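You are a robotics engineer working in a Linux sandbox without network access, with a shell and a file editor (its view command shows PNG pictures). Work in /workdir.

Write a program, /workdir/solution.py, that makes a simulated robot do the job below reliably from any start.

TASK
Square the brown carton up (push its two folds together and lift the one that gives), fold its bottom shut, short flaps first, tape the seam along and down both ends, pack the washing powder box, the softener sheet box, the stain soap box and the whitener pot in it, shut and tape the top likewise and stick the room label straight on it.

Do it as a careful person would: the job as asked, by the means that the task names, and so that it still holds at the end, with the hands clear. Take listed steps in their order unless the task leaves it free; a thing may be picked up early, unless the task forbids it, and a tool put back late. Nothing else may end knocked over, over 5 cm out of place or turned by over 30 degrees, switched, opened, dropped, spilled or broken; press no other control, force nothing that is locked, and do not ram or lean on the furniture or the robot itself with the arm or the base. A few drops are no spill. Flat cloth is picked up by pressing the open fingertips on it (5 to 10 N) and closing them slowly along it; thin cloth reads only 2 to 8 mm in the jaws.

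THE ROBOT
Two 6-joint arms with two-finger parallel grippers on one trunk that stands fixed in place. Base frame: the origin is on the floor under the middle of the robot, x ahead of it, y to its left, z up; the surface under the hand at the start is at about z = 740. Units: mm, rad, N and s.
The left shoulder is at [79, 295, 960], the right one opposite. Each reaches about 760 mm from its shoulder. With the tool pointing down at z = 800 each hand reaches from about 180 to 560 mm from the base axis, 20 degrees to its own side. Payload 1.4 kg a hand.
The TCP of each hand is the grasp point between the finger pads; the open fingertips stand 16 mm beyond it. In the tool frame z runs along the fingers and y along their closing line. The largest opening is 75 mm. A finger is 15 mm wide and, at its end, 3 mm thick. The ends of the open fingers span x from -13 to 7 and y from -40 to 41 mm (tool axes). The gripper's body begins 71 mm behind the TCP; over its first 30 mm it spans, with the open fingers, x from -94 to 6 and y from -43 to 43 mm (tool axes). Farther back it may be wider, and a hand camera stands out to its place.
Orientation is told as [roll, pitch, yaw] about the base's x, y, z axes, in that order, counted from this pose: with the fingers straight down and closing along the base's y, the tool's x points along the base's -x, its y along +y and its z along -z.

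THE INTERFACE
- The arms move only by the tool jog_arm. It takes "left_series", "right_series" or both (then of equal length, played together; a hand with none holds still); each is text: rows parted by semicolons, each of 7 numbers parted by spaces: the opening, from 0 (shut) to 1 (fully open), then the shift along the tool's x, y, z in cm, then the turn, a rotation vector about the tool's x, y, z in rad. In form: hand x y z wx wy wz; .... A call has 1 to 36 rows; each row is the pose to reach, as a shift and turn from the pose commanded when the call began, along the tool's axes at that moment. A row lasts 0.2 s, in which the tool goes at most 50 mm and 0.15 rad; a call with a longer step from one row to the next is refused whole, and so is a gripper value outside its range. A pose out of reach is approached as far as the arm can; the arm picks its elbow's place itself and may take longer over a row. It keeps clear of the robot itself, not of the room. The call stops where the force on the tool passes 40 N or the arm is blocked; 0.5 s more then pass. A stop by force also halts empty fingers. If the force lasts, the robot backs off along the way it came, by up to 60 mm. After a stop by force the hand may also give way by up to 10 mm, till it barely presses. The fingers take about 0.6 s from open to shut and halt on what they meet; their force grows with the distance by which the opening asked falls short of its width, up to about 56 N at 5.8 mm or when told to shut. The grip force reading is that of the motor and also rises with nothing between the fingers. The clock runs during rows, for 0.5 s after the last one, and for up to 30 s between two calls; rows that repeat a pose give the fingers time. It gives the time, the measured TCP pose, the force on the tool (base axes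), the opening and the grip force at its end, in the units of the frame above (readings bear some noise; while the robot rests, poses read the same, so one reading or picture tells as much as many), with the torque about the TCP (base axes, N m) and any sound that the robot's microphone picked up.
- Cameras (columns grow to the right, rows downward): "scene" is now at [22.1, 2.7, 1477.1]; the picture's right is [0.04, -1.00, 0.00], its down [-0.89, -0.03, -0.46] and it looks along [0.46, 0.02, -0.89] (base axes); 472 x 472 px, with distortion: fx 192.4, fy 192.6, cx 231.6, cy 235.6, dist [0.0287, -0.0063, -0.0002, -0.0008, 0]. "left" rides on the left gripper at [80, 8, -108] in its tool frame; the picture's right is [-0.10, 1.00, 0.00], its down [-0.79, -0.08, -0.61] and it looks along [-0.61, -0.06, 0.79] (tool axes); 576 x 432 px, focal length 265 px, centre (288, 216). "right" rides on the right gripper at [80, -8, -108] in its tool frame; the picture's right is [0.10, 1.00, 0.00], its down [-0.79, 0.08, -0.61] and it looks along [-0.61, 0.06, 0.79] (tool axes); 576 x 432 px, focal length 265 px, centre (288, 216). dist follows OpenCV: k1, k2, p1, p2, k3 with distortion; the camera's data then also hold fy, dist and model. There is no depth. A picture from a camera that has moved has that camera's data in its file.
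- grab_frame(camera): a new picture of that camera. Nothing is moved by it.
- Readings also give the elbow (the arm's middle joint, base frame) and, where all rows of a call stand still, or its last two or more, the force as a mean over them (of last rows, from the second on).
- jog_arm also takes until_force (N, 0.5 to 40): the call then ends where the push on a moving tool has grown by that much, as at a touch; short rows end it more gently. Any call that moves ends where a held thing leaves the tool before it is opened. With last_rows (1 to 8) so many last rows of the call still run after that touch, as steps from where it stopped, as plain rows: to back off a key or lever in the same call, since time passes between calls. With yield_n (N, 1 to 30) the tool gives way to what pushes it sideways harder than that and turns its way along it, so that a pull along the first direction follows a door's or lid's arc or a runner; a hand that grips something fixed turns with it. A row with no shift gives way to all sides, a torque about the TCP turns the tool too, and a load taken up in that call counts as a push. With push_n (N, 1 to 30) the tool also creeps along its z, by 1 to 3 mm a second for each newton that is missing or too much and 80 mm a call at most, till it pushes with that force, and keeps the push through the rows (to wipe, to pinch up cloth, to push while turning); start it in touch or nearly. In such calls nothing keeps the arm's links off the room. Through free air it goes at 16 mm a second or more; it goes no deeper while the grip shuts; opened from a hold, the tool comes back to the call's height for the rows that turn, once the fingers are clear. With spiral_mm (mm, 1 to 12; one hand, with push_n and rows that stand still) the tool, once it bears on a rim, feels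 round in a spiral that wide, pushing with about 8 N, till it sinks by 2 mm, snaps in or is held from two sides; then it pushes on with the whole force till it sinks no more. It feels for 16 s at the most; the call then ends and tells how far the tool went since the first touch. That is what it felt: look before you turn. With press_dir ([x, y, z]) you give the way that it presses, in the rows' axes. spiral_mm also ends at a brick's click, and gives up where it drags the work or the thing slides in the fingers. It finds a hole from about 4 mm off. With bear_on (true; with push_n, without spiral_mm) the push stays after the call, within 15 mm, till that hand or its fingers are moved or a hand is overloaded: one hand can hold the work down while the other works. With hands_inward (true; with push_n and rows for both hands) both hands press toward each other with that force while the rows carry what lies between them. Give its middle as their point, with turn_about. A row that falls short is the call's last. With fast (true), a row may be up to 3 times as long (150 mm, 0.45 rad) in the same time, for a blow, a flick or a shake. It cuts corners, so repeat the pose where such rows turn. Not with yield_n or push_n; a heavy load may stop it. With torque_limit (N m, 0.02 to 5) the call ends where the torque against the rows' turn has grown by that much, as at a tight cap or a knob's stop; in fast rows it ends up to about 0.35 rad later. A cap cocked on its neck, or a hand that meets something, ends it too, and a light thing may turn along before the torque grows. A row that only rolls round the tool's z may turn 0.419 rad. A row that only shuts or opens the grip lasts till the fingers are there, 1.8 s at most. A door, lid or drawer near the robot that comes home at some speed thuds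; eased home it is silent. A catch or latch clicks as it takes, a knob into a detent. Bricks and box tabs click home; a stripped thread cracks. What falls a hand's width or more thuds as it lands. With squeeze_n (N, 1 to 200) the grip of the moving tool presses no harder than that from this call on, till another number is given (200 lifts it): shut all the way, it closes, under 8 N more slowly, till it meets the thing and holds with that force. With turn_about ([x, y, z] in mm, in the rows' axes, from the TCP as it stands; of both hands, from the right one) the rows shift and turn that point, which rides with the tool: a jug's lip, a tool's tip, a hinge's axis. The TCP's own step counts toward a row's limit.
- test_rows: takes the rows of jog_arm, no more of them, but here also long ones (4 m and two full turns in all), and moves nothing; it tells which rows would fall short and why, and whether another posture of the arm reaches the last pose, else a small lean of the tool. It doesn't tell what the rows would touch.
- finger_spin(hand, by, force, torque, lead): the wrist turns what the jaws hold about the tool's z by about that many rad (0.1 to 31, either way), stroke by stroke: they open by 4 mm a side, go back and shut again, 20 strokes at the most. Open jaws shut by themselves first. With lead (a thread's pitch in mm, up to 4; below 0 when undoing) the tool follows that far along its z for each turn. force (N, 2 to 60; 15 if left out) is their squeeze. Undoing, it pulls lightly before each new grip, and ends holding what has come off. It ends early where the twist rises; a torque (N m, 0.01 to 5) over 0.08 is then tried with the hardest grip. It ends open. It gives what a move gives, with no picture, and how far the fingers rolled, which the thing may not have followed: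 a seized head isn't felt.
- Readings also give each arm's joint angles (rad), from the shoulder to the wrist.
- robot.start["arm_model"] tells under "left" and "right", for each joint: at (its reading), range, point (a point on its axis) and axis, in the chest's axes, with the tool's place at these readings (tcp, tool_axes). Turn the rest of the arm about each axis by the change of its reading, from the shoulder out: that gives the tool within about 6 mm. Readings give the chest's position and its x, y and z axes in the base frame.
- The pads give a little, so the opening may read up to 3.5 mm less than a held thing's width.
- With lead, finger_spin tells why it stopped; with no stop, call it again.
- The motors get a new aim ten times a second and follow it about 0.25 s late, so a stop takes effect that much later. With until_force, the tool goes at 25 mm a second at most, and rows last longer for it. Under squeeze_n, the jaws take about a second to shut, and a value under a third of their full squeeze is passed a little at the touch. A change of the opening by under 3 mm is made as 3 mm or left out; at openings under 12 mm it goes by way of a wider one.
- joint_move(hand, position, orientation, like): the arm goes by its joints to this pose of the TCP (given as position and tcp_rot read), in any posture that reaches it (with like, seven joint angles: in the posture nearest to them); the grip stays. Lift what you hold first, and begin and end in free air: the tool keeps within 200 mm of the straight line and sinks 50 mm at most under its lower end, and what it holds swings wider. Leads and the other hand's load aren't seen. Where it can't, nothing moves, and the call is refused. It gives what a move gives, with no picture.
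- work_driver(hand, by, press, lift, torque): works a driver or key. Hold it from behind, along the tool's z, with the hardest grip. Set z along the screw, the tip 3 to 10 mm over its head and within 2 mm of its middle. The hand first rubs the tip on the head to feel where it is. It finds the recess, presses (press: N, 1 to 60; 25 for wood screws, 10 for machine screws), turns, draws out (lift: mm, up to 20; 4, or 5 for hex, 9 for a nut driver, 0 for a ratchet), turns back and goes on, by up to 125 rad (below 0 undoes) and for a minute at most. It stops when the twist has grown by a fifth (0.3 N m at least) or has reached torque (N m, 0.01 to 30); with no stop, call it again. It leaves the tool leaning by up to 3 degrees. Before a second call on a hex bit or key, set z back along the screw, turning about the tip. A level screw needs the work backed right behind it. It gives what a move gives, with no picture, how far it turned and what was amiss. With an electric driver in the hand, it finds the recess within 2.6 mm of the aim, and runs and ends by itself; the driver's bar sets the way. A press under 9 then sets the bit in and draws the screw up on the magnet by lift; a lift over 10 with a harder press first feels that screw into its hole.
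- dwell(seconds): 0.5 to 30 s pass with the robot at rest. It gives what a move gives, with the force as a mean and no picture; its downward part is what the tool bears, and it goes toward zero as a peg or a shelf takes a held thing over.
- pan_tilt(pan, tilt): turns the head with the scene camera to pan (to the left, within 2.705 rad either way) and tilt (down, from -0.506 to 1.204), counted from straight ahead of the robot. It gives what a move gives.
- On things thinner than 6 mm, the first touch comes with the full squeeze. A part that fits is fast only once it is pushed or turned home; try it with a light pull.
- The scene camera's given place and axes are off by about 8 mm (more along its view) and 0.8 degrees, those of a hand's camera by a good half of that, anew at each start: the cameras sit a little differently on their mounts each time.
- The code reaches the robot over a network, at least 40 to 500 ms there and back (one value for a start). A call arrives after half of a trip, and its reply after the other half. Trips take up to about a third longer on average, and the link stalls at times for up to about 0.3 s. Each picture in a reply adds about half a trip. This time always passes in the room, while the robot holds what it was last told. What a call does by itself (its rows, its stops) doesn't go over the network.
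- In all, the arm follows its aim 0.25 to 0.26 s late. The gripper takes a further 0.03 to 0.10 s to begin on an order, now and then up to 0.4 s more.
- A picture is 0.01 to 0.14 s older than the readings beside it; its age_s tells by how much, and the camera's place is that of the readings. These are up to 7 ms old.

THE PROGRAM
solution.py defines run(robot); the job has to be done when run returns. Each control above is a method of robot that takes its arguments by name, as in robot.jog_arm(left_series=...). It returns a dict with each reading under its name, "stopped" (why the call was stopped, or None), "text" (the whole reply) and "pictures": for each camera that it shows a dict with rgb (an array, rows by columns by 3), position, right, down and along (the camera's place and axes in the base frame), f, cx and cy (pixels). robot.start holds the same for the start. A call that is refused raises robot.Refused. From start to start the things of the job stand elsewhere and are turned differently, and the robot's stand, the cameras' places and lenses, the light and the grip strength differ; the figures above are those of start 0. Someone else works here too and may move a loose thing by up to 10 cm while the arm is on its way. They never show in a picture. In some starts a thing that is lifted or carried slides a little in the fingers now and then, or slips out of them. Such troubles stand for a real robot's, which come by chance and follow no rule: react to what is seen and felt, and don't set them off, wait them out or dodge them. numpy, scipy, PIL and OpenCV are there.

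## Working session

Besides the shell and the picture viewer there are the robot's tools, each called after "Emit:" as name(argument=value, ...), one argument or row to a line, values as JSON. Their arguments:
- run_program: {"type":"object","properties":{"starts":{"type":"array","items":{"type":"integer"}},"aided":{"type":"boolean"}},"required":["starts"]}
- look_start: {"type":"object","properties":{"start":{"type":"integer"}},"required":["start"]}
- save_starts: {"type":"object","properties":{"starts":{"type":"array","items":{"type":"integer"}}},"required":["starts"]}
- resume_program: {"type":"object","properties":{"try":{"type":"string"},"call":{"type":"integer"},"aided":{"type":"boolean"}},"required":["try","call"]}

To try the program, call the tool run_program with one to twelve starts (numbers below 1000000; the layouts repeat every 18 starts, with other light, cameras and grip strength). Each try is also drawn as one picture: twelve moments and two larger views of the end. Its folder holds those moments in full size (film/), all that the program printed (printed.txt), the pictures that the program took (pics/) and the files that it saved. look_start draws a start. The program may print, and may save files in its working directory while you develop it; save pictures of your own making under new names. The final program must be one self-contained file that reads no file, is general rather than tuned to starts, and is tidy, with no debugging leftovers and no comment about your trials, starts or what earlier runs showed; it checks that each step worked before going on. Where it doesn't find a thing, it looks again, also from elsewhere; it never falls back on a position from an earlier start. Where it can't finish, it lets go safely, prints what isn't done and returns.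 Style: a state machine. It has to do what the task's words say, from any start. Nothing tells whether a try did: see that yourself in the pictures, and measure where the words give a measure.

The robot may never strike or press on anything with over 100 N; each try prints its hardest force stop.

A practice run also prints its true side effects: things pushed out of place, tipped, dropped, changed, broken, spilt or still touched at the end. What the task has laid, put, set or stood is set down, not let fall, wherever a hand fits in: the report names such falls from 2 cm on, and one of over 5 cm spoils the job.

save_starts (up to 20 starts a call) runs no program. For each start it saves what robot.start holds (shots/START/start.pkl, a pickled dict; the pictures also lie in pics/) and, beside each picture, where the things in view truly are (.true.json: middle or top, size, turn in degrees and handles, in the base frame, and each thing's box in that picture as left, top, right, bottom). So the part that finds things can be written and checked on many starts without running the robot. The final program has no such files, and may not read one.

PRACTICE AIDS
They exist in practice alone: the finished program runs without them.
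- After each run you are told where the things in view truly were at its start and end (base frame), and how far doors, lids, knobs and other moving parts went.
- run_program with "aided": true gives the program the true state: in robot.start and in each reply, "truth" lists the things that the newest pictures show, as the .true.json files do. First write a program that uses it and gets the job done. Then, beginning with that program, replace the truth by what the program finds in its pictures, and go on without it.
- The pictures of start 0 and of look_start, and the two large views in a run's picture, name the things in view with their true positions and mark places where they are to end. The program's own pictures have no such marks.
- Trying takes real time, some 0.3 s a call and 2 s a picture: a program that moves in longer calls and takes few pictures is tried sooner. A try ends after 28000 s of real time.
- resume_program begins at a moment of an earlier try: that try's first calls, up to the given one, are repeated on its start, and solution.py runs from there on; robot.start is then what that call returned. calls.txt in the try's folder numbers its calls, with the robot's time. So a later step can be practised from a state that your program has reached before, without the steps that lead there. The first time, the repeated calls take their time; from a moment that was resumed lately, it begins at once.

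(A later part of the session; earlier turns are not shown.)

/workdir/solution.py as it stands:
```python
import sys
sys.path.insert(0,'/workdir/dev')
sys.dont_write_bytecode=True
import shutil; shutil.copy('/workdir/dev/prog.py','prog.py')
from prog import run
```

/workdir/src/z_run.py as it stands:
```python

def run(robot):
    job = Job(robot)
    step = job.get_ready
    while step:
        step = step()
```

```bash
cd /workdir && cat src/d_job.py
```

```text
# ---------------------------------------------------------------- the job

FOLD = (LONG + SHORT) / 2 - 1
STANDING = TABLE + FLAP + HEIGHT / 2
SEEN_TIPS = np.array([(4.3, -39.1, 16), (4.3, 39.1, 16)])


class Job:
    """The steps of the job. Each step checks its result and returns the step that comes next."""

    def __init__(self, robot):
        self.rig = Rig(robot)
        self.left, self.right = self.rig.left, self.rig.right
        self.flat = None
        self.carton = None
        self.busy = np.zeros((0, 2))
        self.spot = None

    # ------------------------------------------------------------ getting ready

    def blocks(self):
        return [LOW_THINGS] + ([self.carton.bulk()] if self.carton else [])

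    def park(self, *names):
        self.rig.travel(self.blocks(), **{name: replace(self.rig.parked(name), gap=self.rig.arms[name].aim.gap)
                                          for name in names or self.rig.arms})

    def get_ready(self):
        self.rig.call('pan_tilt', pan=0, tilt=HEAD_TILT)
        self.rig.unsure.update(self.rig.arms)
        self.park()
        view = self.rig.snap('scene')
        self.rig.whites['scene'] = view.white = table_grey([view])
        self.flat = self.find_flat(view)
        return self.calibrate

    def find_flat(self, view):
        """Where the flat carton lies: x, y and yaw."""
        def scene(x):
            return [(view, flat_faces(*x), CARD_FACE)]

        def slots(x):
            lines = grid([*range(-112, -55, 6), *range(58, 115, 6)], range(27, 44, 2), [12]) @ rz(x[2]).T
            light = view.sample(view.brightness(), view.project(lines + (x[0], x[1], TABLE))).reshape(-1, 9)
            return np.median(np.ptp(light, axis=1))

        for points in view.patches(BROWN, TABLE + 12, 35000)[:3]:
            (x, y), (a, b), angle = cv2.minAreaRect(points[:, :2].astype(np.float32))
            around = grid((-30, -15, 0, 15), (-15, 0, 15), (-6, 0, 6)) + (x, y, wrap(angle + 90 * (a > b), 180))
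            fit = fit_outlines(scene, best_overlap(scene, around), (20, 20, 6), (8, 5, 3, 3))
            if fit.good(0.45):
                turned = np.r_[fit.x[:2], wrap(fit.x[2] + 180)]
                return turned if slots(turned) > 1.5 * slots(fit.x) else fit.x
        raise Trouble('the flat carton is not to be seen')

    def calibration_aims(self, arm, count=7):
        """Poses that show the flat carton from very different postures."""
        middle = vec(*self.flat[:2], TABLE)
        aims = [self.rig.looking(arm, middle, pointing(-arm.side * azimuth, dip, roll), distance)
                for azimuth, dip, roll, distance in grid((0, 35, 70, 100), (30, 50, 70), (-80, -40, 0, 40, 80),
                                                         (320, 400))]
        aims = [aim for aim in aims if arm.room(aim, self.rig.fixed + self.blocks()) > 30
                and PLATFORM.distance(np.linspace(aim.at(arm.camera()), middle - 70 * EX, 20)).min() > 15]
        angles = np.array([joints_for(arm.side, aim.p, aim.R)[0] for aim in aims]) * (2, 2, 2, 1, 1, 0.6)
        apart = np.linalg.norm(angles[:, None] - angles, axis=2)
        chosen = [int(apart.sum(1).argmin())]
        while len(chosen) < count:
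            chosen.append(int(apart[chosen].min(0).argmax()))
        order = min(itertools.permutations(chosen), key=lambda way: apart[way[:-1], way[1:]].sum())
        return [aims[i] for i in order]

    def calibrate(self):
        """Find the errors of the joints and the cameras from pictures of the flat carton."""
        rig, views, tips = self.rig, {}, {}
        for name, arm in rig.arms.items():
            views[name], lags = [], []
            for aim in self.calibration_aims(arm):
                rig.travel(self.blocks(), **{name: aim})
                views[name].append(rig.snap(name))
                lags.append((joints_for(arm.side, *arm.sent)[0] - arm.q) * arm.way)
            self.park(name)
            arm.friction = np.clip((np.median(lags, axis=0) * 3 + FRICTION) / 4, 0.6 * FRICTION, 1.4 * FRICTION)
            rig.whites[name], tips[name] = table_grey(views[name]), fingertips(views[name])
            for view in views[name]:
                view.white = rig.whites[name]
        above = rig.snap('scene')
        before, self.flat = self.flat, self.find_flat(above)
        if np.abs(self.flat - before).max() > 3:
            raise Trouble('the carton was moved')

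        def scene(x):
            faces = flat_faces(*x[:3])
            items = [(above.nudged(x[3:9]), faces, CARD_FACE)]
            for (name, arm), own in zip(rig.arms.items(), x[9:].reshape(2, 12)):
                items += [(rig.hand_view(arm, view, own[:6] / 1000, own[6:]), faces, CARD_FACE)
                          for view in views[name]]
            return items

        def tip_misses(x):
            misses = [views[name][0].posed(*views[name][0].mounted).nudged(own[6:]).project(SEEN_TIPS) - tips[name]
                      for name, own in zip(rig.arms, x[9:].reshape(2, 12))]
            return np.tile(np.ravel(misses), 8)

        spread = np.r_[20, 20, 5, 4, 4, 6, 8, 8, 8, ([25] * 6 + [2.5, 2.5, 4, 5, 5, 5]) * 2]
        fit = fit_outlines(scene, np.r_[self.flat, np.zeros(30)], spread, (45, 35, 25, 18, 12, 8, 5, 3, 3), tip_misses)
        if not fit.good(0.55):
            raise Trouble('the pictures of the carton do not agree')
        self.flat, rig.scene_error = fit.x[:3], fit.x[3:9]
        for arm, own in zip(rig.arms.values(), fit.x[9:].reshape(2, 12)):
            arm.offset, arm.mount = own[:6] / 1000, own[6:]
            arm.aim = replace(arm.now(), gap=arm.aim.gap)
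        self.map_table(above.nudged(rig.scene_error))
        return self.place_flat

    def map_table(self, view):
        """Note where the table is taken up by other things than the carton, and where the board leans."""
        light = cv2.GaussianBlur(np.log(view.brightness() + 0.05), (0, 0), 0.7)
        marked = np.hypot(*np.gradient(light)) > 0.045
        marked |= np.linalg.norm(cv2.GaussianBlur(view.chroma(), (0, 0), 1.2), axis=2) > 0.13
        ignored = cv2.dilate(view.paint(flat_faces(*self.flat)), np.ones((13, 13), np.uint8))
        marked &= cv2.dilate(view.hidden | ignored, np.ones((3, 3), np.uint8)) == 0
        _, labels, stats, _ = cv2.connectedComponentsWithStats(marked.astype(np.uint8))
        marked &= stats[labels, cv2.CC_STAT_AREA] > 20
        points = view.on_level(np.argwhere(marked)[:, ::-1].astype(float), TABLE)[:, :2]
        self.busy = points[(np.abs(points - (480, 0)) < (320, 550)).all(1)]
        ahead = self.busy[(self.busy[:, 0] > 480) & (np.abs(self.busy[:, 1] + 60) < 120), 0]
        if len(ahead):
            foot = vec(np.percentile(ahead, 2), -60, TABLE)
            self.rig.fixed = [PLATFORM, MAST, Block(foot + ry(40) @ vec(40, 0, 160), ry(40), vec(40, 270, 170))]

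    def free_place(self, wish, leeway, halves):
        """The place nearest to the wish at which rectangles of these half sizes lie on bare table."""
        def cost(place):
            off = np.abs(self.busy - place)
            return norm(place - wish) + sum(np.maximum(0, (half - off).min(1)).sum() for half in np.array(halves))
        return min(grid(*(np.arange(-way, way + 1, 10) for way in leeway)) + wish, key=cost)

    # ------------------------------------------------------------ squaring the carton

    def place_flat(self):
        """Slide the flat carton under two fingertips to where there is room to open it."""
        goal = self.free_place(vec(390, -60), (30, 80), [(140, 205), (45, 245)])
        self.spot = vec(*self.free_place(vec(400, -35), (20, 40), [(135, 100)]), TABLE)
        for _ in range(10):
            x, y, yaw = self.flat
            if np.abs(goal - (x, y)).max() < 12 and abs(yaw) < 3:
                return self.open_carton
            turn, start = float(np.clip(-yaw, -28, 28)), vec(x, y, TABLE)

            def tips(t, height, press=0):
                aims = {}
                for name, arm in self.rig.arms.items():
                    first, last = start + rz(-turn / 2) @ EY * arm.side * 100, vec(*goal, TABLE) + rz(turn / 2) @ EY * arm.side * 100
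                    force = press * (0.5 * (t > 0) * unit(last - first) - UP)
                    R = tool(0, -10, turn * (t - 0.5) - arm.side * 10)
                    aims[name] = put(first + (last - first) * t + UP * height, R, CLOSED, force)
                return aims

            self.rig.travel(self.blocks(), **tips(0, 100))
            self.rig.move(**tips(0, 25))
            self.rig.move(rows=3, **tips(0, 11, 6))
            self.rig.move(pace=15, rows=2, hold=2, **tips(1, 11, 6))
            self.rig.move(rows=2, hold=0, **tips(1, 14))
            self.rig.move(rows=3, hold=0, **tips(1, 100))
            self.stand_back()
            self.flat = self.find_flat(self.rig.snap('scene'))
        raise Trouble('the flat carton does not slide')

    def stand_back(self, *names):
        """Take hands out of the view from above."""
        goals = {}
        for name in names or self.rig.arms:
            arm = self.rig.arms[name]
            goals[name] = Aim(vec(370, self.spot[1] + arm.side * 290, 960), tool(0, -15, -10 * arm.side))
        self.rig.travel(self.blocks(), **goals)

    def open_carton(self):
        """Push the two folds together, lift the left one and bring it up until the tube stands on a short wall."""
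        rig, Y = self.rig, rz(self.flat[2])
        side, gap = Y[:, 1], 40.0
        pad = finger(gap)

        def at(y, z):
            return vec(*self.flat[:2], TABLE) + y * side + z * UP

        def folds(out, height, push=0.0):
            return dict(left=put(at(FOLD + out - height ** 2 / 440, height), Y @ tool(-25), gap,
                                 push * (UP * (height - 25) / 370 - side), pad),
                        right=put(at(-FOLD - 3 - out, height if out > 0 else 1), Y @ tool(5), CLOSED,
                                  push * (side - 0.3 * UP)))

        def raised(corner, push, shift=0.0, lift=0.0, lean=5.0):
            foot = at(-FOLD - 4 + shift, lift)
            top = at(-FOLD + SHORT + shift + LONG * cos(corner), 2 + LONG * sin(corner))
            grip = top - (2 + 16 * ramp(corner, 45, 95)) * (side * cos(corner) + UP * sin(corner))
            along, k = unit(foot - top), ramp(corner, 18, 90)
            return dict(left=put(grip + 2 * side * ramp(corner, 45, 95),
                                 Y @ ry(-25 * k) @ tool(-25 - 5 * min(1, 2 * k)), gap, push * along, pad),
                        right=put(foot, Y @ ry(-10 * k) @ tool(lean), CLOSED,
                                  -push * (along @ side) * side - 2 * (lift < 1) * UP))

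        rig.travel(self.blocks(), **folds(30, 100))
        rig.move(**folds(16, 25))
        rig.move(rows=3, **folds(12, 4))
        rig.move(rows=3, **folds(-2, 3))
        for push, height in ((4, 3), (9, 3), (14, 3), (14, 12), (15, 22), (18, 32), (22, 45), (22, 60)):
            rig.move(rows=2, **folds(-2, height, push))
        for corner, push in ((20, 12), (25, 7), (35, 5), (45, 4)):
            rig.move(rows=3, **raised(corner, push))
        span = norm(self.left.now().at(pad) - self.right.now().at(TIP))
        if not 325 < span < 360:
            raise Trouble('the fold did not give')
        for station in ((55, 3), (60, 1, 0, 10, 10), (68, 1, 60, 15, 25), (78, 1, 120, 15, 35), (88, 1, 120, 15, 45),
                        (97, 1, 120, 15, 50)):
            rig.move(rows=3, pace=25, hold=0, **raised(*station))

        top = at(-FOLD + SHORT + 120 + LONG * cos(97) - 34, 3 + LONG * sin(97))
        rig.move(rows=4, left=put(top, Y @ ry(-25) @ tool(-25), gap, -7 * UP, finger(gap, -1)))
        rig.move(rows=3, right=[self.right.aim.shifted(-40 * side + 15 * UP).slack(),
                                self.right.aim.shifted(-100 * side + 130 * UP).slack()])
        self.carton = Carton(at(-FOLD + SHORT / 2 + 120 + LONG / 2 * cos(97), 2 + LONG / 2 * sin(97)), Y @ ry(-90), 97)
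        return self.stand_up

    def see_carton(self, views, prior, spread=(25, 25, 10, 0.01), around=((0, 0, 0, 0),), also=None):
        """The carton that fits the pictures best among those that differ from the prior in x, y, yaw and corner."""
        def shape(x):
            return replace(prior, centre=prior.centre + vec(x[0], x[1], 0), R=rz(x[2]) @ prior.R,
                           corner=prior.corner + x[3])

        def scene(x):
            return [(view, shape(x).faces(), BROWN) for view in views]

        fit = fit_outlines(scene, best_overlap(scene, np.array(around, float)), spread, (10, 7, 5, 3, 3))
        return shape(fit.x), fit

    def flap_pinch(self, carton, gap, back=0.0, tilt=0.0):
        """The right hand's slanting hold on the upper far flap."""
        up = vec(sin(tilt), 0, cos(tilt))
        R = carton.R @ frame(EY * sin(55) - up * cos(55), -EY * cos(55) - up * sin(55))
        return put(carton.flap_point(FAR, 0, 47, 20) + carton.R @ up * back, R, gap, point=vec(0, 0, 10))

    def stand_up(self):
        """Take the tube by a short bottom flap and turn it so that its bottom is up."""
        rig = self.rig
        tube, _ = self.see_carton([rig.snap('scene')], self.carton, (8, 12, 4, 5))
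        self.carton = tube
        before = self.flap_pinch(tube, 60, 75, 22)
        rig.travel([LOW_THINGS] + tube.panels(), right=before.shifted(-90 * tube.R[:, 1]))
        rig.move(right=before, hold=0)
        rig.move(pace=15, right=self.flap_pinch(tube, 60, 0, 22))
        rig.move(rows=5, right=self.flap_pinch(tube, PINCH, 0, 22))
        if self.right.width < 1.6:
            raise Trouble('the right hand missed the flap')
        top = self.left.aim.slack()
        rig.move(rows=3, hold=0, left=[top.shifted(8 * UP), top.shifted(vec(0, 25, 40)), top.shifted(vec(0, 200, 40))])

        hanging = Carton(vec(self.spot[0] - 20, self.flat[1] + 10, STANDING + 35), LEVEL, 60)
        way = []
        for t in np.linspace(0, 1, 13)[1:]:
            centre = tube.centre + (hanging.centre - tube.centre) * t + UP * 40 * sin(180 * t) ** 0.6
            R = rz(heading(tube.R[:, 1]) * (1 - t) - 90 * (1 - t)) @ ry(90 * t - 90)
            way.append(self.flap_pinch(Carton(centre, R, tube.corner + (60 - tube.corner) * t), PINCH, 0,
                                       22 - 14 * ramp(t, 0, 0.35)))
        rig.move(right=way)
        self.carton = hanging
        return self.square_up

    def square_up(self):
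        """Bend the hanging tube far past square with a finger inside, so that it springs back to square."""
        rig, tube = self.rig, self.carton
        self.carton, _ = self.see_carton([rig.snap('scene')], tube, (10, 20, 4, 15), grid([0], [0], [0], (-12, 0, 12)))

        def bent(corner):
            return replace(tube, corner=corner)

        def inside(corner, inward, up=45):
            return put(bent(corner).flap_point(LEFT, inward, up, -60), pointing(-50, 52, 30), CLOSED)

        rig.travel(self.blocks(), left=inside(60, 55, 115))
        rig.move(rows=3, hold=0, left=inside(60, 55))
        corners = (60, 75, 90, 105, 120, 135, 145, 153)
        rig.move(pace=20, left=[inside(c, 9) for c in corners],
                 right=[self.flap_pinch(bent(c), PINCH, 0, 8) for c in corners])
        rig.wait(3)
        corners = (140, 120, 100, 88)
        rig.move(pace=25, left=[inside(c, 9 + 40 * ramp(c, 120, 88)) for c in corners],
                 right=[self.flap_pinch(bent(c), PINCH, 0, 8) for c in corners])
        rig.move(left=[inside(88, 49, 115), inside(88, -130, 115)], hold=0)
        self.carton = Carton(self.spot + UP * (STANDING - TABLE), LEVEL)
        rig.move(pace=20, right=[self.flap_pinch(self.carton, PINCH, 0, 8).shifted(25 * UP),
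                                 self.flap_pinch(self.carton, PINCH, 0, 0)])
        self.carton, fit = self.see_carton([rig.snap('scene')], self.carton, (15, 25, 5, 15),
                                           grid([0], (-15, 0, 15), [0], (-15, 0, 15)))
        return None
```

```bash
cd /workdir && cat dev/harness.py dev/build.py dev/dry2.py
```

```text
# ================================================================ practice harness
import glob, os, pickle, sys, time, traceback
np.set_printoptions(precision=1, suppress=True, linewidth=220)
DRY = bool(os.environ.get('DRY'))
STOP_AT = os.environ.get('STOP_AT') or '@STOP@'
LOG = None
def log(*a):
    print(*a, file=LOG, flush=True)
class Dev:
    n = 0; truth = []; pics = 0; job = None; clock = 0; reply = None; step = ''
def T(name):
    for t in Dev.truth:
        if t['name'] in (name, 'brown carton ' + name): return t
def carton_text():
    o = []; head = ''
    for t in Dev.truth:
        n = t['name']
        if n == 'brown carton': head = 'C(%d,%d,%d) y%d t%d' % (*t['centre'], t['yaw'], t['tilt'])
        elif n.startswith('brown carton') and 'now' in t:
            k = ''.join(w[0] if w != 'bottom' else 'B' for w in n.split()[2:])
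            if abs(t['now']) > 2.5 and k not in ('bw', 'rw'): o.append('%s=%d' % (k, t['now']))
    f, b = T('brown carton'), T('back wall')
    if f and b: head += ' mid(%d,%d,%d)' % tuple((vec(*f['centre']) + vec(*b['centre'])) / 2)
    return head + ' ' + ' '.join(sorted(o))
def caller():
    for f in traceback.extract_stack()[::-1]:
        if f.name in vars(Job) and not f.name.startswith('_'): return '%s:%d' % (f.name, f.lineno)
_call = Rig.call
def call(self, control, **a):
    r = _call(self, control, **a); Dev.n += 1
    if 'truth' in r: Dev.truth = r['truth']
    if 'left_position' in r: Dev.reply = {k: v for k, v in r.items() if k not in ('pictures', 'truth')}; Dev.clock = r.get('clock', 0)
    extra = [l[:140] for l in r['text'].split('\n') if not l.startswith(('stops so far', 'clock', 'left_', 'right_', 'left joints', 'right joints', 'chest', 'head'))]
    Dev.last = control, [h for h in self.arms if h + '_series' in a], extra
    if control != 'jog_arm' and not DRY: log(Dev.n, caller(), control, a.get('camera', ''), carton_text() if control == 'dwell' else '')
    elif extra and not DRY: log('  #', Dev.n, extra)
    return r
Rig.call = call
_play = Rig.play
def play(self, steps):
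    if DRY: dry_check(self, steps)
    try: _play(self, steps)
    finally:
        if not DRY:
            o = []
            for h in steps[0]:
                arm = self.arms[h]; n, a = arm.now(), arm.aim
                o.append('%s%s e%s r%.0f w%.0f' % (h[0], np.round(n.at(TIP)).astype(int).tolist(), np.round(n.at(TIP) - a.at(TIP)).astype(int).tolist(), np.degrees(norm(to_rotvec(n.R @ a.R.T))), arm.width))
            log(Dev.n, caller(), *[x.replace(', ', ',') for x in o], carton_text())
Rig.play = play
def dry_check(rig, steps):
    job = Dev.job; o = []
    for h in steps[0]:
        arm = rig.arms[h]; m = [joints_for(arm.side, s[h].p, s[h].R)[1] for s in steps]; r = [min((b.distance(B[:, :3]) - B[:, 3]).min() for b in rig.fixed) for B in (arm.balls(s[h]) for s in steps)]
        if min(m) < .06: i = int(np.argmin(m)); o.append('%s ik %.2f@%d/%d %s' % (h[0], min(m), i, len(m), np.round(joints_for(arm.side, steps[i][h].p, steps[i][h].R)[0], 2).tolist()))
        if min(r) < 10: o.append('%s room %d' % (h[0], min(r)))
    cur = {h: a.aim for h, a in rig.arms.items()}
    aa = min(ball_gap(*(rig.arms[h].balls({**cur, **s}[h]) for h in cur)) for s in steps[::2] + steps[-1:])
    if aa < 15: o.append('arms %d' % aa)
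    if o: print('   ', caller(), '; '.join(o))
_fit = fit_outlines
def fit_outlines(scene, guess, *a, **k):
    if DRY: return Fit(np.array(guess, float), 100, 100)
    f = _fit(scene, guess, *a, **k); Dev.pics += 1; ims = []
    for view, faces, _ in scene(f.x)[:3]:
        im = cv2.resize(view.rgb[..., ::-1].astype(np.uint8), None, fx=2, fy=2, interpolation=cv2.INTER_CUBIC); P = view.project(np.vstack(faces)) * 2 + .5
        for q in faces: cv2.polylines(im, [np.int32((view.project(q) * 2 + .5) * 8)], True, (0, 255, 0), 1, cv2.LINE_AA, 3)
        c = np.clip((P.min(0) + P.max(0)) / 2, 0, im.shape[1::-1]); r = int(np.clip(np.ptp(P, axis=0).max() / 2 + 40, 110, 500))
        ims.append(cv2.resize(cv2.getRectSubPix(im, (2 * r, 2 * r), tuple(map(float, c))), (400, 400), interpolation=cv2.INTER_AREA))
    cv2.imwrite('fit_%03d_%02d_%s.jpg' % (Dev.n, Dev.pics, caller().split(':')[0]), np.hstack(ims))
    log('   fit', caller(), f.x[:33], f.matched, '/', f.expected, carton_text()); return f
_see = Job.see_carton
def see_carton(self, *a, **k):
    c, f = _see(self, *a, **k)
    if not DRY: log('   seen', c.centre, 'yaw %.1f corner %.1f' % (heading(c.R[:, 1]) - 90, c.corner), np.round(c.upper).tolist())
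    return c, f
Job.see_carton = see_carton
def signature(r): return np.r_[r['clock'], r['left_joint angles'], r['right_joint angles']]
def run(robot):
    global LOG
    LOG = open('log.txt', 'w'); job = Dev.job = Job(robot); name = 'get_ready'; Dev.truth = robot.start.get('truth', [])
    if robot.start.get('clock', 0) > 1:
        sig = signature(robot.start); found = []
        for f in glob.glob('/workdir/runs/*/ck_*.sig'):
            s = np.loadtxt(f); found.append((abs(s - sig)[1:].max() + abs(s - sig)[0] / 100, -os.path.getmtime(f), f))
        d, _, f = min(found); print('resume', f[14:], round(d, 3))
        name, Dev.n, state, rig = pickle.load(open(f[:-4] + '.pkl', 'rb')); rig['robot'] = robot
        job.rig.__dict__.update(rig); job.__dict__.update(state); job.left, job.right = job.rig.left, job.rig.right
    step = getattr(job, name); t0 = time.time(); marks = []
    while step and step.__name__ != STOP_AT:
        log('==', Dev.n, step.__name__, 'clock %.0f' % Dev.clock); marks.append('%s@%d' % (step.__name__, Dev.n))
        try: step = job.advance(step) if hasattr(job, 'advance') else step()
        except Trouble as t: print('TROUBLE', Dev.n, step.__name__, t, carton_text()); log('TROUBLE', t); break
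        if step and Dev.reply and not DRY:
            f = 'ck_%03d_%s' % (Dev.n, step.__name__); np.savetxt(f + '.sig', signature(Dev.reply))
            pickle.dump((step.__name__, Dev.n, {k: v for k, v in vars(job).items() if k not in ('rig', 'left', 'right')}, {k: v for k, v in vars(job.rig).items() if k != 'robot'}), open(f + '.pkl', 'wb'))
    print(' '.join(marks), 'end@%d' % Dev.n, 'clock %.0f real %.0f' % (Dev.clock, time.time() - t0), carton_text())
"""build.py [final | STOP_AT]: writes solution.py"""
import sys,glob
src=''.join(open(f).read() for f in sorted(glob.glob('/workdir/src/[a-y]_*.py')))
arg=sys.argv[1] if len(sys.argv)>1 else ''
if arg=='final': out=src+open('/workdir/src/z_run.py').read()
else:
    open('/workdir/dev/prog.py','w').write(src+open('/workdir/dev/harness.py').read().replace('@STOP@',arg))
    out="import sys\nsys.path.insert(0,'/workdir/dev')\nsys.dont_write_bytecode=True\nimport shutil; shutil.copy('/workdir/dev/prog.py','prog.py')\nfrom prog import run\n"
open('/workdir/solution.py','w').write(out)
"""dry2.py start [first step]: geometric dry run; the arms do as told and things are where they are expected"""
import os,sys,pickle,json,glob; os.environ['DRY']='1'; sys.dont_write_bytecode=True; sys.path.insert(0,'/workdir/dev')
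import prog; from prog import *
n=sys.argv[1] if len(sys.argv)>1 else '0'
class Fake:
    class Refused(Exception): pass
    def __init__(s): s.start=pickle.load(open(f'/workdir/shots/{n}/start.pkl','rb')); s.t=0
    def __getattr__(s,c):
        def f(**k):
            s.t+=k.get('seconds',.65)+.2*max(k.get(h+'_series','').count(';')+1 for h in ('left','right')); Dev.clock=s.t
            return dict(text='clock',stopped=None,pictures=s.start['pictures'])
        return f
_p=Rig.play
def play(s,steps):
    _p(s,steps)
    for a in s.arms.values(): a.q=joints_for(a.side,a.aim.p,a.aim.R)[0]-a.offset+PLAY*a.way; a.width=a.aim.gap or 2.6
Rig.play=play
rb=Fake(); TR={t['name']:t for f in glob.glob(f'/workdir/shots/{n}/pics/*true.json') for t in json.load(open(f))['things']}
def find_flat(s,v):
    if s.spot is not None: return vec(*s.free_place(vec(390,-60),(30,80),[(140,205),(45,245)]),0)
    c=TR.get('brown carton',dict(centre=[470,-60,0],yaw=-90)); a=c['yaw']+90; return np.r_[(vec(*c['centre'])-75*rz(a)[:,1])[:2],a]
Job.find_flat=find_flat; Job.map_table=lambda s,v:setattr(s.rig,'fixed',[PLATFORM,MAST,Block(vec(550,-60,740)+ry(40)@vec(40,0,160),ry(40),vec(40,270,170))])
prog.fingertips=lambda v:np.zeros((2,2)); prog.best_overlap=lambda s,c:min(c,key=norm)
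if os.path.exists('/workdir/dev/stubs.py'): exec(open('/workdir/dev/stubs.py').read())
os.chdir('/tmp'); run(rb)
```

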